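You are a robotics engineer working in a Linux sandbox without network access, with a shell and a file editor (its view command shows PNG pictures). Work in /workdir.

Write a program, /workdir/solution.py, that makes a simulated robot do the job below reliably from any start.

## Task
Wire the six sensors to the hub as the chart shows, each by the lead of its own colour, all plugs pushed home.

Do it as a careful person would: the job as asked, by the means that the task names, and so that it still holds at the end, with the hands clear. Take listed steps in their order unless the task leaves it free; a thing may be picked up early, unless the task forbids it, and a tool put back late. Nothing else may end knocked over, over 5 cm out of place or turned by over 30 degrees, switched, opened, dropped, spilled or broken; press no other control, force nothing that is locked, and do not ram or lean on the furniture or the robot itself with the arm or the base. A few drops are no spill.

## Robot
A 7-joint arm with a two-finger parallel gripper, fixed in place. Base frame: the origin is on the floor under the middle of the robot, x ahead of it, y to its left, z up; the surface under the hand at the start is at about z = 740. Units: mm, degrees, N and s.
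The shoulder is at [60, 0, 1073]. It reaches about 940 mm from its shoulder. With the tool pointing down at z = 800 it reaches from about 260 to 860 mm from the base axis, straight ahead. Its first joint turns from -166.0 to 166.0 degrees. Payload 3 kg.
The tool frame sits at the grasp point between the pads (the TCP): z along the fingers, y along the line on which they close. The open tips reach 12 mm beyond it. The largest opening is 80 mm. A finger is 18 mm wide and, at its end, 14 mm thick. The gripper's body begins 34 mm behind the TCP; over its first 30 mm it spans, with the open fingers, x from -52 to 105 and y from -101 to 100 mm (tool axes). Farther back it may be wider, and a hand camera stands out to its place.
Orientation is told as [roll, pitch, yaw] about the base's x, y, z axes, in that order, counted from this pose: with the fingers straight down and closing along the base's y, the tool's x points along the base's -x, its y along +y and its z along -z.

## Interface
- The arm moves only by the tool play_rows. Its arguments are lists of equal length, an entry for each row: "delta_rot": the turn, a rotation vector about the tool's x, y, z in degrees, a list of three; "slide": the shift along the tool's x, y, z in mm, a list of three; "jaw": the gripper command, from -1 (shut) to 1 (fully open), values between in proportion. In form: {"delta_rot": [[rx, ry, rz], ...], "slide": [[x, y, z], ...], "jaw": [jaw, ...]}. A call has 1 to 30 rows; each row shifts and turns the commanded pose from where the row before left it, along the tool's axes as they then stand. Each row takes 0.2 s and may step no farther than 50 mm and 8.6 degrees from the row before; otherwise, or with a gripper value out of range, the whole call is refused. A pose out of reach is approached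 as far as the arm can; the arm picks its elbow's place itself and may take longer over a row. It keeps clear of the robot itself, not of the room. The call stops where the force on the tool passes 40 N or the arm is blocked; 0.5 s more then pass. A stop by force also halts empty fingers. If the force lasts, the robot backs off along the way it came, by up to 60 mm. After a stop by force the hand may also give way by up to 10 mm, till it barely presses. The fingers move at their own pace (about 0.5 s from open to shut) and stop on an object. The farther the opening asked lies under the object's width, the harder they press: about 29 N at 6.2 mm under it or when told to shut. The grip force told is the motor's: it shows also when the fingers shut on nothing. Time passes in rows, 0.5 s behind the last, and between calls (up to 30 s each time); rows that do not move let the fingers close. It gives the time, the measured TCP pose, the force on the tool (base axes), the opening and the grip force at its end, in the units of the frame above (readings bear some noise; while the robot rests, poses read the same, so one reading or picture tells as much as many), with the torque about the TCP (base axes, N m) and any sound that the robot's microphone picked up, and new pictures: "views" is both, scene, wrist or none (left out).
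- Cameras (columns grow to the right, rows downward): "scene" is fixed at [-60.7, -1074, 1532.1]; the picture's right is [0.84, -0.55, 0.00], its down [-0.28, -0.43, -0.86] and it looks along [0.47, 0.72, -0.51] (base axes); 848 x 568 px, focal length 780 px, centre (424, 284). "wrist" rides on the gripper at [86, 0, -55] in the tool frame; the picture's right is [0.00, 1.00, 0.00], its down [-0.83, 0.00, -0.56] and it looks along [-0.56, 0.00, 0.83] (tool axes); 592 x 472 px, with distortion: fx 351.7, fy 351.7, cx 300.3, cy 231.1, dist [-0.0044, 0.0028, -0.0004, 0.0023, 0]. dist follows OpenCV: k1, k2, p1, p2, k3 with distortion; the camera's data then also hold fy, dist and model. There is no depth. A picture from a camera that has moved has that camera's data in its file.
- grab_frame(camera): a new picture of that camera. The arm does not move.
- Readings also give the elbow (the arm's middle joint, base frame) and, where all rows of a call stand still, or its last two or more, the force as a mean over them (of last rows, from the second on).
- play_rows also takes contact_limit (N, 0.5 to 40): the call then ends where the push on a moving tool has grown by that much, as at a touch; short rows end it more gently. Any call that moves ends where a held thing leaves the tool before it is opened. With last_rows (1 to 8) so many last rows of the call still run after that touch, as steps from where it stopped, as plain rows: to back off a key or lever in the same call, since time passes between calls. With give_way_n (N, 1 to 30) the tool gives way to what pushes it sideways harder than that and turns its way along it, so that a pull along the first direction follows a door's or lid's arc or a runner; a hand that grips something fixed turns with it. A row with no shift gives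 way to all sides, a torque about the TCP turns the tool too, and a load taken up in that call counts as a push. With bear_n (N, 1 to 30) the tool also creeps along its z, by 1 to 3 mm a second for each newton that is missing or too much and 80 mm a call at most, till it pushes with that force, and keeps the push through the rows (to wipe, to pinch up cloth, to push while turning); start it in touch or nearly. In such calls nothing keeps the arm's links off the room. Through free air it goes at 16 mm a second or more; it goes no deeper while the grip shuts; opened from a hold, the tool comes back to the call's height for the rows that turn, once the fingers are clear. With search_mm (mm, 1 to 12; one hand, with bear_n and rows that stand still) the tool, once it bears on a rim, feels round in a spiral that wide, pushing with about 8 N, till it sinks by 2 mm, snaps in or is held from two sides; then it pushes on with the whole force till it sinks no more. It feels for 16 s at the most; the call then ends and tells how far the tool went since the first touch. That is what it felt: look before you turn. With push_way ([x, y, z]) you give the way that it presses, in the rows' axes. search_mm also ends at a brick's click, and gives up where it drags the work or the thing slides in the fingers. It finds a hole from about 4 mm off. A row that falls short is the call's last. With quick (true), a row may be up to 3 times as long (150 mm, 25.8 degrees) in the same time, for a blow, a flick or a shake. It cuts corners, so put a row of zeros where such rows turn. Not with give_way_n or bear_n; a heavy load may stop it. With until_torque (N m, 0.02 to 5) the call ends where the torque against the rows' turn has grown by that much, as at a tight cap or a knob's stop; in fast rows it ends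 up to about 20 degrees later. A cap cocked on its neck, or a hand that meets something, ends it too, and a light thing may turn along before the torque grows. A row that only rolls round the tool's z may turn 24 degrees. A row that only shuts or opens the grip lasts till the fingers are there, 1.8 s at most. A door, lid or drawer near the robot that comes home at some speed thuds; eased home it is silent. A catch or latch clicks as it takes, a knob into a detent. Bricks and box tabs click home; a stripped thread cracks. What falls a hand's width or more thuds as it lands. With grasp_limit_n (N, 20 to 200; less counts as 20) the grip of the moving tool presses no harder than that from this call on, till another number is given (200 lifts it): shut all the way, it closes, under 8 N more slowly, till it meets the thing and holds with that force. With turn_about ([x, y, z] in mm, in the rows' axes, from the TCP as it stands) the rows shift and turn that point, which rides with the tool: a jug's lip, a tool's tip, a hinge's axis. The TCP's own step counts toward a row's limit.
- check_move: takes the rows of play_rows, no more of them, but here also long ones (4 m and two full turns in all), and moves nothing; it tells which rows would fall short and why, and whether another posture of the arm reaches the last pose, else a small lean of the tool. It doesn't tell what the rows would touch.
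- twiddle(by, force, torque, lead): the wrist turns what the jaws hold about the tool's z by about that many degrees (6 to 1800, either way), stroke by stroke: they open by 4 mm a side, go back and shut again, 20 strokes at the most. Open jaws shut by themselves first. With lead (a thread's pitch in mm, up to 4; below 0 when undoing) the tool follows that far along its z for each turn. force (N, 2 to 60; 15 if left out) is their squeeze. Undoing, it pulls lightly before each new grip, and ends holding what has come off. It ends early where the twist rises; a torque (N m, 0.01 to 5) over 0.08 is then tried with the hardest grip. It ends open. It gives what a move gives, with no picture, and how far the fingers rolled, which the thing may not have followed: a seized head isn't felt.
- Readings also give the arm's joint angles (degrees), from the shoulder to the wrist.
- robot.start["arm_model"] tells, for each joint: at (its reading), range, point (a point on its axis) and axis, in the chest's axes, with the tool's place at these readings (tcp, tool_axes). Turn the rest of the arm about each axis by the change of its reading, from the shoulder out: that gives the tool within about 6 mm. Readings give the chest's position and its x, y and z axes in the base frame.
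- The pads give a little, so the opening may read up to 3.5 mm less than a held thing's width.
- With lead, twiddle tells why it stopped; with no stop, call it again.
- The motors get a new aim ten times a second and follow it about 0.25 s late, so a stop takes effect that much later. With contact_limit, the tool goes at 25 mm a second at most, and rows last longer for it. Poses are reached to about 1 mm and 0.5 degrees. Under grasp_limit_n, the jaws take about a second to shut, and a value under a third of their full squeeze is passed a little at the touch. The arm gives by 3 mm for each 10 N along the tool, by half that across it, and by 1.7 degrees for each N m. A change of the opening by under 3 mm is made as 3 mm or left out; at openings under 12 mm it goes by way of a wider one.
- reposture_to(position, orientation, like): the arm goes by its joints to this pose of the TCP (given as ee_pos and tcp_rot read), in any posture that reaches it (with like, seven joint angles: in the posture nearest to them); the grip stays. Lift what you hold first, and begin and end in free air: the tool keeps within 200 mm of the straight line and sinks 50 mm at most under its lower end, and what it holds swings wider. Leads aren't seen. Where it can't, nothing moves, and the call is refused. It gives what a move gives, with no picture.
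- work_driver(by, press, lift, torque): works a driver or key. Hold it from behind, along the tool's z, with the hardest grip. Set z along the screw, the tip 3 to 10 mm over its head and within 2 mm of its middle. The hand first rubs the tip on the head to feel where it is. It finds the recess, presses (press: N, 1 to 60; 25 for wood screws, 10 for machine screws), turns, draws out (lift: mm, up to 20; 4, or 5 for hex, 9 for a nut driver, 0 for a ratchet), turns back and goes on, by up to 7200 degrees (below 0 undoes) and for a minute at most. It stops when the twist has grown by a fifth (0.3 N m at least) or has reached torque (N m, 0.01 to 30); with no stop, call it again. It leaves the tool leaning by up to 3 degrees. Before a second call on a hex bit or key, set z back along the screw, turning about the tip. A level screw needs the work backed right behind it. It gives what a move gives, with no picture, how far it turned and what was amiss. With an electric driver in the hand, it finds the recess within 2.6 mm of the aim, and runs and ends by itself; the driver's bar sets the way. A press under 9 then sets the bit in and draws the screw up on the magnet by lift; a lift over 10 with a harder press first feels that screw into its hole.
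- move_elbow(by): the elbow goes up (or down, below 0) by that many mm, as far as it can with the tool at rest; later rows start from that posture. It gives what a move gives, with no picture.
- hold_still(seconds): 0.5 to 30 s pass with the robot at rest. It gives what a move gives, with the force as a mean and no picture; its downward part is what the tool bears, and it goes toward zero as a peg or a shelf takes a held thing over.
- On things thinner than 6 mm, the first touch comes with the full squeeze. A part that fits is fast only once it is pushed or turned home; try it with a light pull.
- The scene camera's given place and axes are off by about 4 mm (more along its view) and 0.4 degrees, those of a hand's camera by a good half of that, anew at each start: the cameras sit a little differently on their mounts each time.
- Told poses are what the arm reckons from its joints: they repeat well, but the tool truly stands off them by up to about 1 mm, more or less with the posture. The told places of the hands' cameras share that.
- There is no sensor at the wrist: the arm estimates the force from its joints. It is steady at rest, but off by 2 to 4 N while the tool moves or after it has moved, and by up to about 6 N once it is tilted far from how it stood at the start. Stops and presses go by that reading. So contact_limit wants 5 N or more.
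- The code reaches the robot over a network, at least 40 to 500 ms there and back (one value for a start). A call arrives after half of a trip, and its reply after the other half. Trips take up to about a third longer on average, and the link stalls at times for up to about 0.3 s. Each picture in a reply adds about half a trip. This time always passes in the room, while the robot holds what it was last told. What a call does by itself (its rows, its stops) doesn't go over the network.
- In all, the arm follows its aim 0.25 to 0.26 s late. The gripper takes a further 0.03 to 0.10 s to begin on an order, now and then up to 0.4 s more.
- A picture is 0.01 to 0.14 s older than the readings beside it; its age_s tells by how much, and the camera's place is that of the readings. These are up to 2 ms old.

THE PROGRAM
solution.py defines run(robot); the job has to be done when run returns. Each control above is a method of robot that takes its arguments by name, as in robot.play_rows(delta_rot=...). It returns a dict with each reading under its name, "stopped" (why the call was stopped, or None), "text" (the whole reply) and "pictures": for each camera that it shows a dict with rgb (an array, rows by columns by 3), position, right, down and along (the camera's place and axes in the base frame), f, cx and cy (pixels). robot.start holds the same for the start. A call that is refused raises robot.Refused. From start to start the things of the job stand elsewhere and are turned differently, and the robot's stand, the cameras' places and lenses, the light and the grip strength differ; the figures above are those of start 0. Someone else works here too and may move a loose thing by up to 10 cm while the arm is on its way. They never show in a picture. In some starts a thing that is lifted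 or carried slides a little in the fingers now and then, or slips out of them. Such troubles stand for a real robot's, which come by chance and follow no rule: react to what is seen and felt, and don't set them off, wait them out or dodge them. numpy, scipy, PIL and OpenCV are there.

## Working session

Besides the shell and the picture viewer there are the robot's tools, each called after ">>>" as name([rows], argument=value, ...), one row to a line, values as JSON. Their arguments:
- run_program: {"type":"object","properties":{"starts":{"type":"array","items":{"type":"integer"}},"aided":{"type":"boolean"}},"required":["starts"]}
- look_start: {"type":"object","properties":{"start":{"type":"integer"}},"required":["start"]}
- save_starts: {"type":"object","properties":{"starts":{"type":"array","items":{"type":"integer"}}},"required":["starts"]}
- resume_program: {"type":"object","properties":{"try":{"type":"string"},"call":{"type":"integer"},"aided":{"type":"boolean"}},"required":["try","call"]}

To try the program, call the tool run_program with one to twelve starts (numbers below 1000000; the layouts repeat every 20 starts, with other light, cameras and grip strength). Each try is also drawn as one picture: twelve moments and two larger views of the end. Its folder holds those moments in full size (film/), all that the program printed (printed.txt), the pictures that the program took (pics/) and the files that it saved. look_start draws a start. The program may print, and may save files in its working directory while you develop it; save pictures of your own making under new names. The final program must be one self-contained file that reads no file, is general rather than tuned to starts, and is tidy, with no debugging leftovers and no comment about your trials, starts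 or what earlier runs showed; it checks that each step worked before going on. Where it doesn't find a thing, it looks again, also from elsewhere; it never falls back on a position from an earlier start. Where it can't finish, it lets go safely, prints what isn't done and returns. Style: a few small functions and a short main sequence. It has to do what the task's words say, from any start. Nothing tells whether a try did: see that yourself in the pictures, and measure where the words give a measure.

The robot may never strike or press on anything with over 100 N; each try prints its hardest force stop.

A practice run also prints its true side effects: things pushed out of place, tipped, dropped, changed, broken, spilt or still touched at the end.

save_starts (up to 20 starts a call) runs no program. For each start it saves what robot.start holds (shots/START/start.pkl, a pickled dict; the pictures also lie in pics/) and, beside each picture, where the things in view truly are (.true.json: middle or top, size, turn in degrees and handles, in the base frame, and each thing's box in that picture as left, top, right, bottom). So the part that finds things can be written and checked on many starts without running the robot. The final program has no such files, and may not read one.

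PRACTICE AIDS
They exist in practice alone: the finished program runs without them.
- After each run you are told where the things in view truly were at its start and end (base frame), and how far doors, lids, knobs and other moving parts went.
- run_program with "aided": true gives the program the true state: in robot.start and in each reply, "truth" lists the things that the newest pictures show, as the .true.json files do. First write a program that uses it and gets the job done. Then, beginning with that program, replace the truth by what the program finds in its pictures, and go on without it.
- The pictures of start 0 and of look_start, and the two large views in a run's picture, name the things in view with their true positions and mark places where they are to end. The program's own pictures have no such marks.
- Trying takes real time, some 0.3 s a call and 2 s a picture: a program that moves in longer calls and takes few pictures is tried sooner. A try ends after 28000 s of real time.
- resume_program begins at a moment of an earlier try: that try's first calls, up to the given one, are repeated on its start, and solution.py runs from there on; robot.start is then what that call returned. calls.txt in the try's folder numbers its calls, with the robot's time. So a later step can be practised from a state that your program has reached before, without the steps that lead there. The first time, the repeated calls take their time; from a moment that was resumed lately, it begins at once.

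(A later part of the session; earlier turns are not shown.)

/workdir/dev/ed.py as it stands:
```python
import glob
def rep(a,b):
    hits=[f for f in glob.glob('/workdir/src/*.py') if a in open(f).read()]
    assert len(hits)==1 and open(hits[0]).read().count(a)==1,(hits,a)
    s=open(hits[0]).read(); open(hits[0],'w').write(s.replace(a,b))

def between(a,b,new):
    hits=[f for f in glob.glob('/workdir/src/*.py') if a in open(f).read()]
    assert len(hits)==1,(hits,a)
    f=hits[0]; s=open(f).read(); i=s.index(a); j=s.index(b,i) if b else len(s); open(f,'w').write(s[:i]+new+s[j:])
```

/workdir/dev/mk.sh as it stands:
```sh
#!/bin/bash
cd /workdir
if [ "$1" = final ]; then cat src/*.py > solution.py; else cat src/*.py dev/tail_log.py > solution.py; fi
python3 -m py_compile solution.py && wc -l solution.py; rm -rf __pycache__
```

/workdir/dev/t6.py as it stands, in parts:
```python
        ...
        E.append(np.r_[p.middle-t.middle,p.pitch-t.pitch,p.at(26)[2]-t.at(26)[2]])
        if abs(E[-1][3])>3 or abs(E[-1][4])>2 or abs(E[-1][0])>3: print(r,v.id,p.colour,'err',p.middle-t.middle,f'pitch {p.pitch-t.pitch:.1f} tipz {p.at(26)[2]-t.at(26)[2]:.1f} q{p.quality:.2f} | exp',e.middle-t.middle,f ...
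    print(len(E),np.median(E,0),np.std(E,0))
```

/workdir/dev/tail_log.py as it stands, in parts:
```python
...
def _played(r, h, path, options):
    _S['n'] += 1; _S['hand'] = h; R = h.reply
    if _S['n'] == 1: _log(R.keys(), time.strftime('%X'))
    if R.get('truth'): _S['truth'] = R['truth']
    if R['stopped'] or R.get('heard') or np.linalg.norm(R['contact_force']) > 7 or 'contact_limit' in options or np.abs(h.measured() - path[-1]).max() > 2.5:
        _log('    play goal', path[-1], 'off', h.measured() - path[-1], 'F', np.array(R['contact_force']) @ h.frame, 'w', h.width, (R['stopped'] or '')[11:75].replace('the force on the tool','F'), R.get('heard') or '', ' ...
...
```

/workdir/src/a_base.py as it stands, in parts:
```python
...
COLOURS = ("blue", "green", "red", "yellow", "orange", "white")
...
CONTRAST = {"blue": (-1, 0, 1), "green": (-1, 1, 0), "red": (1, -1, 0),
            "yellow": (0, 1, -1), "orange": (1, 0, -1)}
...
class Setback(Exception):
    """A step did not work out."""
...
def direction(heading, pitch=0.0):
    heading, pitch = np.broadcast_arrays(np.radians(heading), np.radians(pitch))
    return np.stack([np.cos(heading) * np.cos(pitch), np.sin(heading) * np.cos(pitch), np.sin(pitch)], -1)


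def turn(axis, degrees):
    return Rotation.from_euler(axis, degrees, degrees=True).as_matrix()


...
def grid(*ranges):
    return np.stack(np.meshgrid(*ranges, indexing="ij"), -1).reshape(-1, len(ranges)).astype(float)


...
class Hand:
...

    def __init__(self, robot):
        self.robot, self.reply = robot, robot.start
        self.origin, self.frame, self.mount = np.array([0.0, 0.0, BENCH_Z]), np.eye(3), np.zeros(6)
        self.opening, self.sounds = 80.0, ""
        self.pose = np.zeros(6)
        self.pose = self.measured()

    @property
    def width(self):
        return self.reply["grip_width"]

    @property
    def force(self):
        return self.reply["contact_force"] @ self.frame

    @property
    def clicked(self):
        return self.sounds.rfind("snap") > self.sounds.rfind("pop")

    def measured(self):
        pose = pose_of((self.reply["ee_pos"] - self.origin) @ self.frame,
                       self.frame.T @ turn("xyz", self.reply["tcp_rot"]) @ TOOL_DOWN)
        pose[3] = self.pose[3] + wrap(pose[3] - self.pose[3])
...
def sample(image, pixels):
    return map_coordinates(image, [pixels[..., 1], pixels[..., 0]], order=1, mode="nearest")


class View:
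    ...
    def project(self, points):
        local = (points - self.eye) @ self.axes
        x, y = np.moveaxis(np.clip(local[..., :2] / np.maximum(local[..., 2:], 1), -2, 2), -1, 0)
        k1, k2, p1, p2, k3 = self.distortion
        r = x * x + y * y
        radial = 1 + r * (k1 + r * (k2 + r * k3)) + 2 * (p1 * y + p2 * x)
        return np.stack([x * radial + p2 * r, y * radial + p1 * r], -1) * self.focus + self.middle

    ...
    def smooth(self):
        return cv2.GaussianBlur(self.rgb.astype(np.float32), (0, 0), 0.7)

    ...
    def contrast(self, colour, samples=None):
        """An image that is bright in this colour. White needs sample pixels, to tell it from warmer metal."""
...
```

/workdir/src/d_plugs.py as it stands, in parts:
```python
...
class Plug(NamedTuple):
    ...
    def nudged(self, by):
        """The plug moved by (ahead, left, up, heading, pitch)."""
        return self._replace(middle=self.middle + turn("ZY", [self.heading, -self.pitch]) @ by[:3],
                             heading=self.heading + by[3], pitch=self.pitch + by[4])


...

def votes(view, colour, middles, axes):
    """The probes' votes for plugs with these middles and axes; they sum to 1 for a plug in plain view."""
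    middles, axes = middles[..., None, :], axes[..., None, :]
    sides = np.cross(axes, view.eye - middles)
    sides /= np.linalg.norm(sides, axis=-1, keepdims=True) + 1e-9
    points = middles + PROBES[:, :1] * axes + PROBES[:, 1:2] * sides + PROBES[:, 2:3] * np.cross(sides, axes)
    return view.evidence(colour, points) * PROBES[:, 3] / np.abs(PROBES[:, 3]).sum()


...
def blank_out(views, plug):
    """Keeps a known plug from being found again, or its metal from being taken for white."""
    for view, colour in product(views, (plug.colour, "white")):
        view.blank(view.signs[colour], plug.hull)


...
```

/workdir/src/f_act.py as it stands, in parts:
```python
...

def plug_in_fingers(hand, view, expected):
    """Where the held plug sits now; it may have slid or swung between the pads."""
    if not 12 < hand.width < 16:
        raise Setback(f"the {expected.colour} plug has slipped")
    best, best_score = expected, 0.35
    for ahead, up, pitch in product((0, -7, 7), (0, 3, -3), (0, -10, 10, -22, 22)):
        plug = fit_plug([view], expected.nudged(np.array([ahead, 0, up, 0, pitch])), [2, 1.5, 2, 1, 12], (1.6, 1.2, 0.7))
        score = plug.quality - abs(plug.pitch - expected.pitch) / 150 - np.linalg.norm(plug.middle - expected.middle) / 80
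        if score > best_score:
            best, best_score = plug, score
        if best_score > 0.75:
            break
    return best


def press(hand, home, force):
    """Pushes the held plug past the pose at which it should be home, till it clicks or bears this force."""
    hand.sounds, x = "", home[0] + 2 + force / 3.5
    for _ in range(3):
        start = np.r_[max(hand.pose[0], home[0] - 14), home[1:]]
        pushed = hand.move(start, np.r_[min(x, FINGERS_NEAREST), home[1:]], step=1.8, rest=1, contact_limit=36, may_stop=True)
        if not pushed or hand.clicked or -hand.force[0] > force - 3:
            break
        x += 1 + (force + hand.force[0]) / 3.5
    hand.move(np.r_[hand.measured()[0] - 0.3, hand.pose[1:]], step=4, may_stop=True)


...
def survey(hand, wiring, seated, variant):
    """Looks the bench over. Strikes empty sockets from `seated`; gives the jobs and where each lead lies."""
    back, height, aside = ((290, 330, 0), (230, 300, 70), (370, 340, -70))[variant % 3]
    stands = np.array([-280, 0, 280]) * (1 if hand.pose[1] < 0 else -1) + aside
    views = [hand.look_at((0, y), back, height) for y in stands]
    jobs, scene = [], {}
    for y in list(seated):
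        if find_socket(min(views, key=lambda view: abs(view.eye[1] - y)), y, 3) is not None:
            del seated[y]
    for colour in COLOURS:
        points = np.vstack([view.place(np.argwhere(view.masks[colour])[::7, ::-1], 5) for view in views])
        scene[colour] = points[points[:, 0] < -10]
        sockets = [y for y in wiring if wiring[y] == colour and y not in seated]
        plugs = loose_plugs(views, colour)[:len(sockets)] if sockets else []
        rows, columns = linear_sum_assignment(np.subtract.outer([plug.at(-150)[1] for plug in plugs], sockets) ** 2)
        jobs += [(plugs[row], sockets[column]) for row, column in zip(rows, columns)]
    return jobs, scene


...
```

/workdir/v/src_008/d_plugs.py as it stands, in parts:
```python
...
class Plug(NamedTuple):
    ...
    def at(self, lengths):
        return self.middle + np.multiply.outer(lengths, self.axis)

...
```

View /workdir/v/a.png

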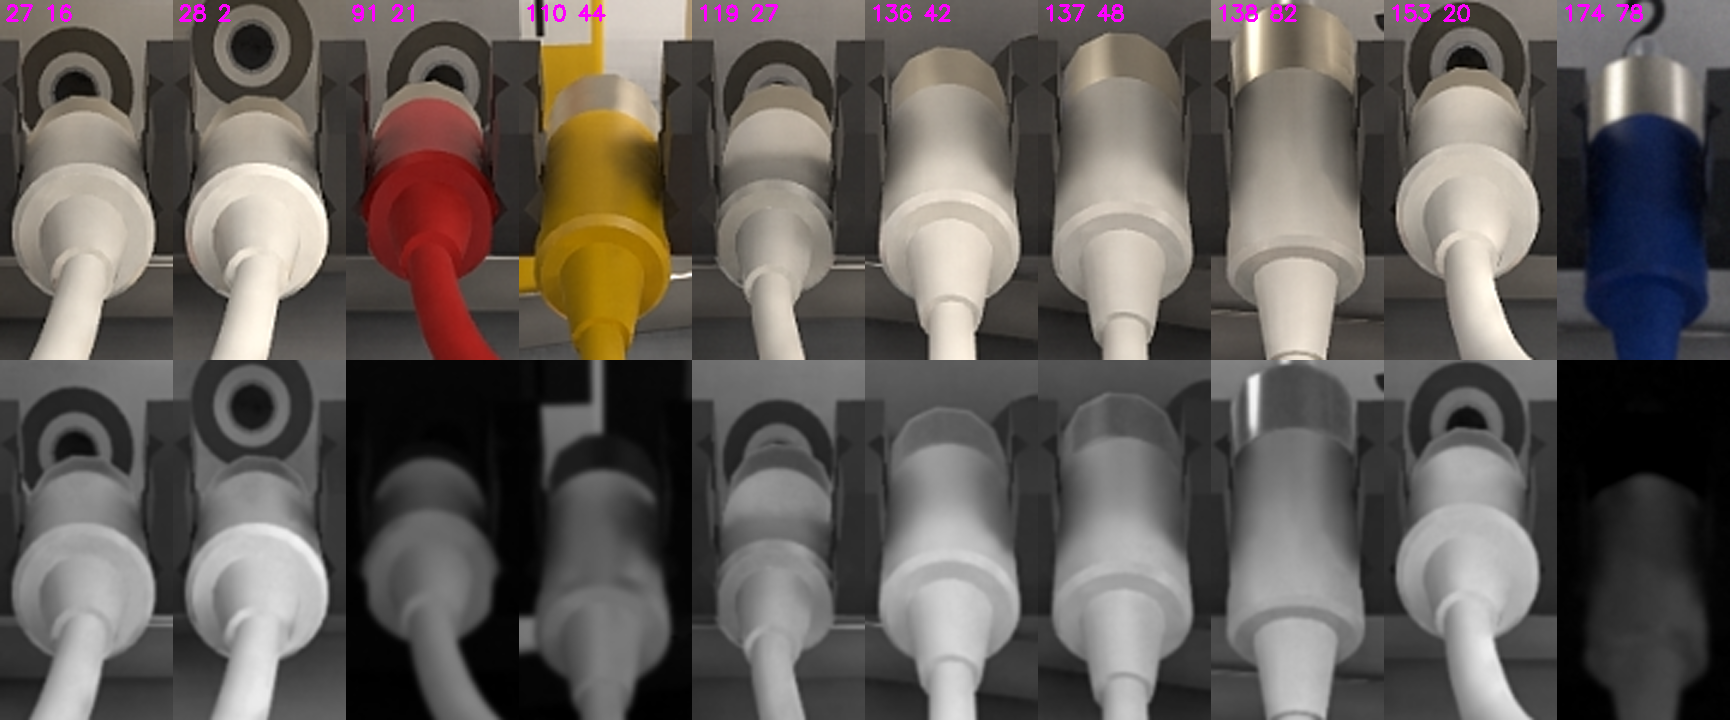

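```bash
cd /workdir/dev; python3 - <<'E'
from ed import rep,between
between('def plug_in_fingers','def press','''def plug_in_fingers(hand, view, expected):
    """Where the held plug sits now, by the two ends of its barrel; it may have slid or swung between the pads."""
    if not 12 < hand.width < 16:
        raise Setback(f"the {expected.colour} plug has slipped")
    ranges = np.arange(-8, 9, 2), np.arange(-2, 2.1, 0.4), np.arange(-12, 16, 0.25)
    rear, front = (scores.reshape(*map(len, ranges)) for scores in barrel_ends(view, expected, grid(*ranges)))
    ahead, left, rear_up, front_up = np.meshgrid(*ranges, ranges[2], indexing="ij")
    pitch = np.degrees(np.arctan2(front_up - rear_up, BARREL_FRONT - BARREL_REAR))
    scores = rear[..., None] + front[..., None, :] - np.abs(ahead) / 30 - np.abs(rear_up + front_up) / 60 - np.abs(pitch) / 150
    best = np.unravel_index(scores.argmax(), scores.shape)
    up = np.interp(0, [BARREL_REAR, BARREL_FRONT], [rear_up[best], front_up[best]])
    return expected.nudged(np.array([ahead[best], left[best], up, 0, pitch[best]]))._replace(quality=scores[best] / 2)


''')
rep('''def votes(''','''def barrel_ends(view, plug, shifts):
    """For a plug seen from behind, and each shift of it: how clearly its barrel's rear and front rims show."""
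    white = plug.colour == "white"
    body = np.log(8 + view.contrast(plug.colour, view.project(plug.at([BARREL_REAR])))) * (2 if white else 1)
    tint = view.smooth @ np.float32(CONTRAST.get(plug.colour, (-6, 0, 6))) / (view.smooth.sum(2) + 30) * 5
    for image, length, angles in ((body, BARREL_REAR, np.r_[-55:10:8, 175:240:8]), (tint, BARREL_FRONT, np.r_[40:141:6])):
        centres = (plug.at(length) + shifts @ plug.frame.T)[:, None]
        inside, outside = (sample(image, view.project(centres + (PLUG_RADIUS + off) * direction(90, angles) @ plug.frame.T))
                           for off in (-0.5, 0.5))
        yield np.tanh(inside - outside).mean(1)


def votes(''')
rep('''    @property
    def hull(self):
        ring = 8.3 * direction(90, np.arange(0, 360, 30)) @ turn("ZY", [self.heading, -self.pitch]).T
''','''    @property
    def frame(self):
        return turn("ZY", [self.heading, -self.pitch])

    @property
    def hull(self):
        ring = 8.3 * direction(90, np.arange(0, 360, 30)) @ self.frame.T
''')
rep('''self.middle + turn("ZY", [self.heading, -self.pitch]) @ by[:3],''','''self.middle + self.frame @ by[:3],''')
rep('''            del seated[y]
    for colour in COLOURS:
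        points''','''            del seated[y]
        else:
            blank_out(views, seated[y])
    for colour in COLOURS:
        points''')
E
cd ..; python3 dev/t6.py 00[78]
```

```text
007_start0 112 yellow err [ 3.6  0.4 -0.3] pitch 2.5 tipz 0.8 q0.68 | exp [ 3.7  0.8 -1.3] -5.6
007_start0 166 yellow err [-7.2 -0.8  0.1] pitch -4.4 tipz -1.9 q0.47 | exp [-7.2 -0.8  0.7] 12.1
007_start0 174 white err [-1.5  0.1 -1.8] pitch 21.3 tipz 7.6 q0.28 | exp [ 0.4 -1.9 -1. ] 2.3
007_start0 197 white err [-1.4 -2.5  2.1] pitch 1.3 tipz 2.7 q0.41 | exp [-1.2 -1.3 -0.8] -4.8
007_start0 205 white err [ 0.4 -2.   1.3] pitch 3.8 tipz 3.0 q0.46 | exp [ 0.5 -0.  -0.2] 1.1
008_start1 28 white err [1.  0.1 0.1] pitch 3.1 tipz 1.5 q0.70 | exp [ 1.  -0.3  1.7] 7.2
008_start1 107 yellow err [-1.2  1.2 -1.8] pitch -13.2 tipz -7.8 q0.44 | exp [-1.3  0.8  0.5] -1.2
008_start1 109 yellow err [ 3.5 -1.1 -0.1] pitch -1.6 tipz -0.8 q0.54 | exp [ 3.4 -1.4 -0.7] -13.0
008_start1 110 yellow err [ 5.  -1.8 -0.7] pitch -1.6 tipz -1.4 q0.57 | exp [ 4.9 -2.2 -1.6] -20.0
008_start1 111 yellow err [ 4.8 -1.7 -0.5] pitch -5.0 tipz -2.7 q0.51 | exp [ 4.8 -1.7 -1.9] -24.0
008_start1 119 white err [-3.1  0.7  1.5] pitch -5.3 tipz -0.8 q0.54 | exp [-3.1 -0.1  1.8] -8.0
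008_start1 136 white err [2.2 0.7 1. ] pitch -5.0 tipz -1.2 q0.69 | exp [2.4 0.4 1.4] -19.0
008_start1 137 white err [2.  0.8 0.2] pitch -7.2 tipz -2.8 q0.69 | exp [2.2 0.4 0.2] -24.9
008_start1 138 white err [3.6 1.4 0.9] pitch -20.5 tipz -6.4 q0.48 | exp [3.6 1.4 2.6] -49.1
008_start1 171 yellow err [3.6 1.2 0.3] pitch 0.2 tipz 0.4 q0.63 | exp [ 3.6  1.2 -1.3] -13.8
008_start1 172 yellow err [ 5.   1.6 -0.4] pitch -1.9 tipz -1.3 q0.65 | exp [ 5.   1.6 -2.3] -20.9
008_start1 173 yellow err [ 2.7  1.2 -0.4] pitch -7.7 tipz -3.6 q0.67 | exp [ 4.8  1.4 -1.6] -27.9
008_start2 28 red err [ 0.1  0.2 -2. ] pitch -6.3 tipz -4.9 q0.84 | exp [ 0.1  0.2 -0.6] -0.2
008_start5 173 blue err [-3.3  1.5  1.3] pitch -3.6 tipz -0.3 q0.81 | exp [-3.3  1.1  0.4] -7.0
008_start5 174 blue err [ 0.2  1.2 -0.4] pitch -21.3 tipz -8.2 q0.62 | exp [0.2 0.8 0.9] -46.1
008_start5 175 blue err [ 0.8  1.7 -0.3] pitch -37.9 tipz -12.5 q0.57 | exp [0.8 0.9 3.2] -62.7
008_start5 176 blue err [ 0.6  0.7 -0.4] pitch -39.6 tipz -13.0 q0.58 | exp [0.6 0.3 1.8] -63.8
008_start5 177 blue err [ 0.7  1.3 -0.9] pitch -39.2 tipz -13.4 q0.54 | exp [0.7 0.9 1.9] -64.0
008_start5 210 red err [2.8 2.5 0.1] pitch -4.9 tipz -2.0 q0.63 | exp [2.9 2.1 1. ] -22.0
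008_start5 211 red err [1.4 2.1 0.1] pitch -9.7 tipz -3.9 q0.63 | exp [ 3.4  2.4 -0.2] -29.3
008_start5 212 red err [ 2.5  2.5 -0.2] pitch -17.2 tipz -6.8 q0.59 | exp [ 4.5  2.8 -0.1] -40.3
008_start5 220 red err [-0.2  0.3 -0.8] pitch -9.0 tipz -4.9 q0.47 | exp [-0.2  0.3  0.2] 1.1
008_start5 230 red err [ 3.   1.5 -0.3] pitch -0.9 tipz -0.7 q0.77 | exp [ 3.1  1.1 -0.6] -10.3
79 [0.6 0.7 0.2 0.1 0.3] [1.8 1.  0.7 8.9 3.3]
```

```bash
cd /workdir/dev; python3 - <<'E'
from ed import rep,between
between('    white = plug.colour == "white"','    for image, length','''    body = np.log(8 + view.contrast(plug.colour, view.project(plug.at([BARREL_REAR]))))
    tint = view.smooth @ np.float32(CONTRAST.get(plug.colour, CONTRAST["blue"])) / (view.smooth.sum(2) + 30)
    body, tint = (2 * body, 30 * tint) if plug.colour == "white" else (body, np.log(np.clip(tint, 0.05, 0.25)))
''')
between('    ranges = np.arange(-8, 9, 2)','def press','''    lefts, ups = np.arange(-2.4, 2.5, 0.3), np.arange(-12, 16, 0.2)
    rear, front = (scores.reshape(len(lefts), -1) for scores in barrel_ends(view, expected, grid([0], lefts, ups)))
    left, rear_up, front_up = np.meshgrid(lefts, ups, ups, indexing="ij")
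    pitch = np.degrees((front_up - rear_up) / (BARREL_FRONT - BARREL_REAR))
    scores = rear[:, :, None] + front[:, None, :] - np.abs(rear_up + front_up) / 60 - np.abs(pitch) / 150
    best = np.unravel_index(scores.argmax(), scores.shape)
    if scores[best] < 0.6:
        return expected
    up = np.interp(0, [BARREL_REAR, BARREL_FRONT], [rear_up[best], front_up[best]])
    return expected.nudged(np.array([0, left[best], up, 0, pitch[best]]))._replace(quality=scores[best] / 2)


''')
s=open('t6.py').read().replace(" or abs(E[-1][0])>3","").replace("abs(E[-1][3])>3 or","abs(E[-1][3])>4 or"); open('t6.py','w').write(s)
s=open('tail_log.py').read().replace(".max() > 2.5:",".max() > 3.5:"); open('tail_log.py','w').write(s)
E
cd ..; python3 dev/t6.py 00[78]; dev/mk.sh
```

```text
007_start0 166 yellow err [-7.3 -0.5  2. ] pitch 0.7 tipz 2.3 q0.52 | exp [-7.2 -0.8  0.7] 12.1
007_start0 197 white err [-1.4 -2.8  2.2] pitch 1.7 tipz 2.9 q0.42 | exp [-1.2 -1.3 -0.8] -4.8
007_start0 205 white err [ 0.4 -1.8  1.3] pitch 4.4 tipz 3.2 q0.46 | exp [ 0.5 -0.  -0.2] 1.1
008_start1 111 yellow err [ 4.9 -1.4 -0.4] pitch -3.9 tipz -2.1 q0.61 | exp [ 4.8 -1.7 -1.9] -24.0
008_start1 119 white err [-3.1  0.5  1.7] pitch -5.3 tipz -0.6 q0.55 | exp [-3.1 -0.1  1.8] -8.0
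008_start1 136 white err [2.2 0.9 1. ] pitch -4.3 tipz -0.9 q0.69 | exp [2.4 0.4 1.4] -19.0
008_start1 137 white err [2.1 0.7 0.1] pitch -7.5 tipz -3.0 q0.70 | exp [2.2 0.4 0.2] -24.9
008_start1 138 white err [3.6 1.4 0.8] pitch -17.6 tipz -5.3 q0.47 | exp [3.6 1.4 2.6] -49.1
008_start1 173 yellow err [ 4.7  1.7 -0.5] pitch -4.0 tipz -2.1 q0.75 | exp [ 4.8  1.4 -1.6] -27.9
008_start5 174 blue err [ 0.2  1.1 -0.5] pitch -19.5 tipz -7.6 q0.66 | exp [0.2 0.8 0.9] -46.1
008_start5 175 blue err [ 0.8  1.5 -0.3] pitch -36.6 tipz -11.9 q0.55 | exp [0.8 0.9 3.2] -62.7
008_start5 176 blue err [ 0.6  0.6 -0.4] pitch -37.2 tipz -12.0 q0.54 | exp [0.6 0.3 1.8] -63.8
008_start5 177 blue err [ 0.7  1.5 -0.8] pitch -37.9 tipz -12.7 q0.51 | exp [0.7 0.9 1.9] -64.0
008_start5 210 red err [2.8 2.4 0.1] pitch -4.1 tipz -1.7 q0.70 | exp [2.9 2.1 1. ] -22.0
008_start5 211 red err [ 3.3  2.7 -0.3] pitch -7.6 tipz -3.4 q0.69 | exp [ 3.4  2.4 -0.2] -29.3
008_start5 212 red err [ 4.4  3.1 -0.5] pitch -13.7 tipz -5.6 q0.64 | exp [ 4.5  2.8 -0.1] -40.3
79 [0.6 0.6 0.3 0.1 0.5] [1.9 1.  0.6 8.  2.9]
1142 solution.py
```

```bash
cd /workdir && ls && ls src dev runs && wc -l src/* solution.py && cat dev/mk.sh && cat dev/lg.sh
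```

```text
dev
pics
runs
shots
solution.py
src
start0
v
dev:
base.py
col.py
e.npy
ed.py
geo.py
geo2.py
hand.py
lg.sh
lib.py
mk.sh
rigfit.py
rigs.npy
rigs2.npy
show.py
showm.py
t1.py
t2.py
t3.py
t4.py
t5.py
t6.py
t7.py
t8.py
t9.py
tail_collect.py
tail_log.py

runs:
002_start0
003_start0
004_start0
005_start11
005_start16
005_start5
006_start0
007_start0
008_start1
008_start2
008_start3
008_start5

src:
a_base.py
b_rig.py
c_chart.py
d_plugs.py
e_plan.py
f_act.py
   295 src/a_base.py
    89 src/b_rig.py
    69 src/c_chart.py
   250 src/d_plugs.py
   165 src/e_plan.py
   216 src/f_act.py
  1142 solution.py
  2226 total
#!/bin/bash
cd /workdir
if [ "$1" = final ]; then cat src/*.py > solution.py; else cat src/*.py dev/tail_log.py > solution.py; fi
python3 -m py_compile solution.py && wc -l solution.py; rm -rf __pycache__
#!/bin/bash
# compact log: drops surveys and uneventful moves
d=$(ls -d /workdir/runs/*_start$1 | tail -1); [[ $1 == *_* ]] && d=/workdir/runs/$1
grep -v "SURVEY\|dict_keys\|  took" $d/log.txt | awk '!(/play goal/ && / w 2[0-9.]+   elb/)' | sed -E 's/ dt[0-9.]+//; s/ +/ /g; s/\[ /[/g; s/ \]/]/g; s/\. / /g; s/play goal //; s/ t[0-9]+\]/]/; s/F changed by as much as was asked;?/LIM/; s/Trying again: //' | cut -c1-${2:-170}
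```

```bash
cd /workdir && cat src/a_base.py src/b_rig.py
```

```text
"""Wire six sensors to a hub as the chart behind them shows.

Once the rig is found, everything is reckoned in its frame: the origin is on the bench under
the middle of the hub's face, x points into the sockets, y to the left and z up.
A pose is [x, y, z, heading, lean, roll]; a lean above zero tips the hand back from the rig.
"""
from collections import Counter
from functools import cached_property, lru_cache
from itertools import combinations, product
from typing import NamedTuple

import cv2
import numpy as np
from scipy.ndimage import map_coordinates
from scipy.optimize import least_squares, linear_sum_assignment
from scipy.spatial import cKDTree
from scipy.spatial.transform import Rotation

# The rig and the leads (mm). Lengths along a plug count from its middle toward its pin.
SENSOR_Y = {"blue": 335, "green": 255, "red": 175, "yellow": -175, "white": -255, "orange": -335}
PORT_Y = {1: 95, 2: 57, 3: 19, 4: -19, 5: -57, 6: -95}
COLOURS = ("blue", "green", "red", "yellow", "orange", "white")
BENCH_Z, SOCKET_Z = 740.0, 42.0
PLUG_TAIL, BARREL_REAR, BARREL_FRONT, PLUG_SEAT, PLUG_TIP = -26.0, -15.6, 5.5, 16.0, 26.0
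PLUG_RADIUS, CABLE_RADIUS, CABLE_LENGTH = 7.4, 2.4, 400.0

# What a plug looks like: (mm along it, mm to its side, mm toward the eye, weight for its colour being there).
PROBES = np.array([(length, side * aside, near, weight) for side in (-1, 1) for lengths, aside, near, weight in (
    ((-13, -8, -3, 3), 5.7, 0, 1.3), ((-13, 3), 3, 5, 0.8), ((-13, 3), 3, -5, 0.8), ((-19, -23, -28, -32), 0.5, 0, 0.8),
    ((-13, -5, 3), 9.5, 0, -1), ((-25,), 7, -4, -1), ((13, 21), 3, 4, -1.2)) for length in lengths])

# The chart: the width of a number's box in row spacings, and each digit as one pen stroke (x, y, x, y, ...).
BOX_WIDTH = 1.34
DIGIT_STROKES = {
    1: (1, 4, 7, 0, 7, 20, 1, 20, 12, 20),
    2: (1, 4, 3, 1, 6, 0, 10, 1, 11, 5, 10, 9, 3, 15, 1, 20, 12, 20),
    3: (1, 3, 4, 0, 8, 0, 11, 3, 10, 8, 5, 10, 10, 11, 12, 15, 10, 19, 6, 20, 2, 19, 0, 16),
    4: (10, 20, 10, 0, 8, 0, 0, 13, 0, 15, 13, 15),
    5: (11, 0, 2, 0, 1, 10, 6, 7, 10, 9, 12, 13, 10, 18, 6, 20, 2, 19, 1, 17),
    6: (11, 2, 7, 0, 3, 2, 1, 8, 1, 15, 3, 19, 7, 20, 11, 18, 12, 13, 10, 9, 6, 8, 1, 12)}

# For each colour: its hues, its least saturation, and the mix of R, G and B that brings it out.
HUES = {"blue": (212, 245, 0.42), "green": (100, 170, 0.33), "red": (-16, 11, 0.42),
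        "yellow": (34, 64, 0.48), "orange": (11, 34, 0.46)}
CONTRAST = {"blue": (-1, 0, 1), "green": (-1, 1, 0), "red": (1, -1, 0),
            "yellow": (0, 1, -1), "orange": (1, 0, -1)}

# The robot (mm, degrees).
SHOULDER = np.array([60.0, 0.0, 1073.0])
WRIST_BACK, WRIST_OUT, ARM_SPAN = 207.0, 88.0, 706.0
CAMERA_AT = np.array([86.0, 0.0, -55.0])
TOOL_DOWN = np.diag([-1.0, 1.0, -1.0])
HAND_CORNERS = np.array([(x, side * y, z) for side in (-1, 1) for x, y, z in (
    (-9, 30, 12), (9, 30, 12), (-20, 103, -34), (20, 103, -34), (-32, 104, -95), (32, 104, -95),
    (-52, 15, -35), (-52, 15, -85), (97, 15, -47), (112, 15, -68))], float)
CARRY_Z, RELEASE_OPENING, FINGERS_NEAREST = 78.0, 23.0, -8.0


class Setback(Exception):
    """A step did not work out."""


# ---------------------------------------------------------------- geometry and motion

def direction(heading, pitch=0.0):
    heading, pitch = np.broadcast_arrays(np.radians(heading), np.radians(pitch))
    return np.stack([np.cos(heading) * np.cos(pitch), np.sin(heading) * np.cos(pitch), np.sin(pitch)], -1)


def turn(axis, degrees):
    return Rotation.from_euler(axis, degrees, degrees=True).as_matrix()


def wrap(degrees):
    return (degrees + 180) % 360 - 180


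def grid(*ranges):
    return np.stack(np.meshgrid(*ranges, indexing="ij"), -1).reshape(-1, len(ranges)).astype(float)


def axes_of(pose):
    return turn("ZXY", [pose[3], pose[5], -pose[4]]) @ TOOL_DOWN


def pose_of(position, axes):
    heading, roll, pitch = Rotation.from_matrix(axes @ TOOL_DOWN).as_euler("ZXY", degrees=True)
    return np.r_[position, heading, -pitch, roll]


def shifted(pose, by):
    return pose + np.r_[by, 0, 0, 0]


def withdrawn(pose, height):
    """The pose drawn back along the fingers until it is at this height."""
    along = axes_of(pose)[:, 2]
    return shifted(pose, along * (height - pose[2]) / along[2])


def hits_rig(pose):
    x, _, z = (pose[:3] + HAND_CORNERS @ axes_of(pose).T).T
    return bool(np.any(x > np.interp(z, [78, 80, 92, 96], [-3, 6, 6, 19])))


class Hand:
    """Moves the tool in the work frame and keeps track of its commanded pose."""

    def __init__(self, robot):
        self.robot, self.reply = robot, robot.start
        self.origin, self.frame, self.mount = np.array([0.0, 0.0, BENCH_Z]), np.eye(3), np.zeros(6)
        self.opening, self.sounds = 80.0, ""
        self.pose = np.zeros(6)
        self.pose = self.measured()

    @property
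    def width(self):
        return self.reply["grip_width"]

    @property
    def force(self):
        return self.reply["contact_force"] @ self.frame

    @property
    def clicked(self):
        return self.sounds.rfind("snap") > self.sounds.rfind("pop")

    def measured(self):
        pose = pose_of((self.reply["ee_pos"] - self.origin) @ self.frame,
                       self.frame.T @ turn("xyz", self.reply["tcp_rot"]) @ TOOL_DOWN)
        pose[3] = self.pose[3] + wrap(pose[3] - self.pose[3])
        return pose

    def move_frame(self, origin, heading):
        """Puts the work frame at this place and heading of the present one."""
        self.origin, self.frame = self.origin + self.frame @ origin, self.frame @ turn("z", heading)
        self.pose = np.r_[(self.pose[:3] - origin) @ turn("z", heading), self.pose[3] - heading, self.pose[4:]]

    def from_shoulder(self, pose):
        return pose[:3] - (SHOULDER - self.origin) @ self.frame

    def reaches(self, pose):
        along = axes_of(pose)[:, 2]
        wrist = self.from_shoulder(pose) - WRIST_BACK * along
        return np.hypot(np.linalg.norm(np.cross(wrist, along)) - WRIST_OUT, wrist @ along) <= ARM_SPAN

    def within_reach(self, pose):
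        outward = self.from_shoulder(pose) * [1, 1, 0]
        while not self.reaches(pose):
            pose = shifted(pose, -3 * outward / np.linalg.norm(outward))
        return pose

    def move(self, *goals, step=40.0, opening=None, rest=0, views=None, may_stop=False, **options):
        """Goes through the goals at `step` mm a row (one figure, or one for each goal)."""
        self.opening = self.opening if opening is None else opening
        path = [self.pose]
        for goal, size in zip(goals, np.broadcast_to(step, len(goals))):
            change = goal - path[-1]
            rows = max(np.linalg.norm(change[:3]) / size, np.abs(change[3:]).sum() / 8)
            path += list(np.linspace(path[-1], goal, int(np.ceil(rows - 1e-3)) + 1)[1:])
        path += [path[-1]] * rest
        for first in range(0, len(path) - 1, 30):
            if views and first + 31 >= len(path):
                options["views"] = views
            if not self._play(path[first:first + 31], options):
                if may_stop:
                    return False
                raise Setback(f"the arm {self.reply['stopped']}")
        return True

    def _play(self, path, options):
        axes = [axes_of(pose) for pose in path]
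        turns = [Rotation.from_matrix(a.T @ b).as_rotvec(degrees=True).tolist() for a, b in zip(axes, axes[1:])]
        slides = [((q - p)[:3] @ a).tolist() for a, p, q in zip(axes, path, path[1:])]
        jaw = [float(self.opening / 40 - 1)] * len(turns)
        self.reply = self.robot.play_rows(delta_rot=turns, slide=slides, jaw=jaw, **options)
        self.sounds += str(self.reply.get("heard") or "")
        error, force = self.measured() - path[-1], np.linalg.norm(self.force)
        lost = self.reply["stopped"] or np.abs(error).max() > 3 + 0.4 * force
        self.pose = path[-1] + error * (1 if lost else 0.3 if force < 6 else 0)
        return not self.reply["stopped"]

    def set_opening(self, opening):
        if not self.move(opening=opening, rest=2, may_stop=True):
            self.move(shifted(self.pose, [0, 0, 0.7]), rest=3, may_stop=True)

    def look(self, *goals, **options):
        self.move(*goals, rest=2, views="wrist", **options)
        return View(self.reply["pictures"]["wrist"], self, self.mount)

    def settle_at(self, goal, step):
        """Goes to the goal and trims away what the arm falls short by."""
        for _ in range(3):
            self.move(goal, step=step, rest=1)
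            self.pose[:3] = self.measured()[:3]
            if np.linalg.norm((goal - self.pose)[:3]) < 1.5:
                return

    def look_at(self, spot, back, height, heading=0.0, lean=0.0):
        """A picture from `back` mm before a spot on the bench and `height` mm above it."""
        pose = np.r_[[spot[0], spot[1], height] - back * direction(heading), heading, lean, 0]
        return self.look(self.within_reach(shifted(pose, -axes_of(pose) @ CAMERA_AT)), opening=80.0)


# ---------------------------------------------------------------- pictures

def disc(size):
    return cv2.getStructuringElement(cv2.MORPH_ELLIPSE, (int(size) | 1,) * 2)


def sample(image, pixels):
    return map_coordinates(image, [pixels[..., 1], pixels[..., 0]], order=1, mode="nearest")


class View:
    """A picture with its camera's place in the work frame."""

    def __init__(self, picture, hand, mount=np.zeros(6)):
        self.rgb = np.ascontiguousarray(picture["rgb"])
        self.focus = np.array([picture["f"], picture.get("fy", picture["f"])])
        self.middle = np.array([picture["cx"], picture["cy"]])
        self.distortion = picture.get("dist", np.zeros(5))
        self.told_eye = (picture["position"] - hand.origin) @ hand.frame
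        self.told_axes = hand.frame.T @ np.array([picture["right"], picture["down"], picture["along"]]).T
        self.opening = hand.width
        self.remount(mount)

    def remount(self, mount):
        self.eye = self.told_eye + self.told_axes @ mount[:3]
        self.axes = self.told_axes @ Rotation.from_rotvec(mount[3:], degrees=True).as_matrix()

    def project(self, points):
        local = (points - self.eye) @ self.axes
        x, y = np.moveaxis(np.clip(local[..., :2] / np.maximum(local[..., 2:], 1), -2, 2), -1, 0)
        k1, k2, p1, p2, k3 = self.distortion
        r = x * x + y * y
        radial = 1 + r * (k1 + r * (k2 + r * k3)) + 2 * (p1 * y + p2 * x)
        return np.stack([x * radial + p2 * r, y * radial + p1 * r], -1) * self.focus + self.middle

    def place(self, pixels, height):
        """Roughly where these pixels' rays meet the level of this height."""
        ray = (pixels - self.middle) / self.focus @ self.axes[:, :2].T + self.axes[:, 2]
        return self.eye + ray * (height - self.eye[2]) / np.minimum(ray[..., 2:], -1e-3)

    def scale(self, points):
        """Pixels for each mm at these points."""
        return self.focus[0] / np.maximum((points - self.eye) @ self.axes[:, 2], 1)

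    def shows(self, pixels):
        """Whether pixels of a wrist picture are inside it and clear of the fingers."""
        x, y = np.moveaxis((pixels - self.middle) / self.focus, -1, 0)
        inside = np.all((pixels > 1) & (pixels < np.array(self.rgb.shape[1::-1]) - 2), -1)
        return inside & ((y < 0.24) | (np.abs(x) < (self.opening - 12) / 220))

    @cached_property
    def smooth(self):
        return cv2.GaussianBlur(self.rgb.astype(np.float32), (0, 0), 0.7)

    @cached_property
    def masks(self):
        hue, saturation, value = cv2.split(cv2.cvtColor(self.smooth, cv2.COLOR_RGB2HSV))
        masks = {colour: ((hue - low) % 360 < high - low) & (saturation > least) & (value > 40)
                 for colour, (low, high, least) in HUES.items()}
        ground = cv2.resize(cv2.medianBlur(self.rgb.min(2)[::4, ::4].copy(), 31), value.shape[::-1])
        masks["white"] = (self.smooth.min(2) > np.minimum(1.33 * ground, 240)) & (saturation < 0.2)
        for colour in HUES:
            contrast = self.contrast(colour) * masks[colour]
            masks[colour] = contrast > 0.42 * cv2.dilate(contrast, disc(7))
        return {colour: mask.astype(np.uint8) for colour, mask in masks.items()}

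    @cached_property
    def signs(self):
        """For each colour: 1 where it shows, -1 where no lead does, and 0 where it may be hidden."""
        signs = {}
        for colour, y in SENSOR_Y.items():
            covered = cv2.dilate(np.max([self.masks[other] for other in COLOURS if other != colour], 0), disc(3))
            signs[colour] = np.where(self.masks[colour], 1, np.float32(covered) - 1)
            self.blank(signs[colour], grid([0, 50], [y - 27, y + 27], [8, 70]))
        return signs

    def blank(self, image, corners):
        cv2.fillConvexPoly(image, cv2.convexHull(np.int32(self.project(corners).round())), 0)

    def evidence(self, colour, points):
        pixels = self.project(points)
        return sample(self.signs[colour], pixels) * self.shows(pixels)

    def contrast(self, colour, samples=None):
        """An image that is bright in this colour. White needs sample pixels, to tell it from warmer metal."""
        if colour in CONTRAST:
            return np.maximum(self.smooth @ np.float32(CONTRAST[colour]), 0)
        warmth = self.smooth[..., 0] - self.smooth[..., 2]
        return np.maximum(self.smooth.min(2) - 3 * np.maximum(warmth - np.median(sample(warmth, samples)), 0), 0)


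# ---------------------------------------------------------------- the rig and the chart

def sensor_blobs(view):
    """(place along the rig, place on the bench) for each patch that may be a sensor's housing."""
    blobs = []
    for colour in HUES:
        mask = cv2.morphologyEx(view.masks[colour], cv2.MORPH_CLOSE, disc(9))
        _, _, stats, middles = cv2.connectedComponentsWithStats(cv2.morphologyEx(mask, cv2.MORPH_OPEN, disc(9)))
        for area, middle in zip(stats[1:, cv2.CC_STAT_AREA], middles[1:]):
            spot = view.place(middle, SOCKET_Z)
            if 900 < area / view.scale(spot) ** 2 < 9000:
                blobs.append((SENSOR_Y[colour], spot[:2]))
    return blobs


def row_of_sensors(blobs):
    """The rig's rough origin and heading, if four housings stand in a row at their spacing."""
    best = {}
    for (y1, spot1), (y2, spot2) in combinations(blobs, 2):
        if y1 * y2 < 0 and abs(np.linalg.norm(spot1 - spot2) / abs(y1 - y2) - 1) < 0.1:
            along = (spot1 - spot2) / (y1 - y2)
            row = {y: spot for y, spot in blobs if np.linalg.norm(spot1 + along * (y - y1) - spot) < 25}
            best = max(best, row, key=len)
    if len(best) < 4:
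        return None
    along, middle = np.polyfit(list(best), list(best.values()), 1)
    heading = np.degrees(np.arctan2(-along[0], along[1]))
    return np.r_[middle, 0] - 18 * direction(heading), heading


def find_socket(view, y, slack):
    """The pixel of the empty socket near this place along the rig, or None."""
    steps = np.arange(-13 - slack, 13.1 + slack, 0.25)
    pixels = view.project(grid([0], y + steps, SOCKET_Z + steps)).reshape(len(steps), len(steps), 2)
    radius = np.hypot(*np.mgrid[-52:53, -52:53]) / 4
    target = cv2.GaussianBlur(np.float32((radius > 9.5) | (np.abs(radius - 4.75) < 1.25)), (0, 0), 2.5)
    match = cv2.matchTemplate(sample(view.rgb.max(2).astype(np.float32), pixels), target, cv2.TM_CCOEFF_NORMED)
    _, score, _, (column, row) = cv2.minMaxLoc(match)
    whole = view.shows(pixels[row + 14:row + 91:38, column + 14:column + 91:38]).all()
    return pixels[row + 52, column + 52] if score > 0.65 and whole else None


def align_frame(hand, views, places, slack):
    """Fits the work frame and the camera's seat to the sockets. Tells how many sockets agree."""
    sights = [(view, y, pixel) for view, y in product(views, places)
              if (pixel := find_socket(view, y, slack)) is not None]
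    if len(sights) < 4:
        return 0

    def misfit(x):
        for view in views:
            view.remount(x[4:])
        errors = [view.project(x[:3] + turn("z", x[3]) @ [0, y, SOCKET_Z]) - pixel for view, y, pixel in sights]
        return np.r_[np.ravel(errors), x[2] / 20, x[4:7] / 4, x[7:] / 0.5]

    fit = least_squares(misfit, least_squares(misfit, np.zeros(10), loss="soft_l1").x, loss="cauchy")
    hand.move_frame(fit.x[:3], fit.x[3])
    hand.mount = fit.x[4:]
    errors = np.linalg.norm(fit.fun[:-7].reshape(-1, 2), axis=1)
    return len({y for (_, y, _), error in zip(sights, errors) if error < 3})


def measure_rig(hand):
    """From a rough work frame to an exact one. Tells whether all twelve sockets were found."""
    if align_frame(hand, [hand.look_at((0, 0), 330, 380, lean=15)], SENSOR_Y.values(), 38) < 5:
        return False
    stands = ((270, 25, 20), (215, -25, -5), (60, 0, 25), (-60, 30, -5), (-215, 10, 25), (-270, -35, 5))
    views = [hand.look_at((0, y), 130 + 1.5 * lean, 185 - 2.2 * lean, heading, lean) for y, heading, lean in stands]
    return align_frame(hand, views, [*SENSOR_Y.values(), *PORT_Y.values()], 14) == 12


def find_rig(hand):
    """Puts the work frame on the rig, looking all round for it if need be."""
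    views = [View(picture, hand) for picture in hand.reply["pictures"].values()]
    for bearing in (20, 60, -20, -60, 0, 40, 100, -100, None):
        guess = row_of_sensors([blob for view in views for blob in sensor_blobs(view)])
        if guess:
            hand.move_frame(*guess)
            if measure_rig(hand):
                return
            views = []
        if bearing is not None:
            outward = direction(bearing) @ hand.frame
            spot = (SHOULDER - hand.origin) @ hand.frame + 330 * outward
            views.append(hand.look_at(spot, 0, 460, np.degrees(np.arctan2(outward[1], outward[0])), 5))
            views.append(View(hand.robot.grab_frame(camera="scene")["pictures"]["scene"], hand))
    raise Setback("the rig was not found")
```

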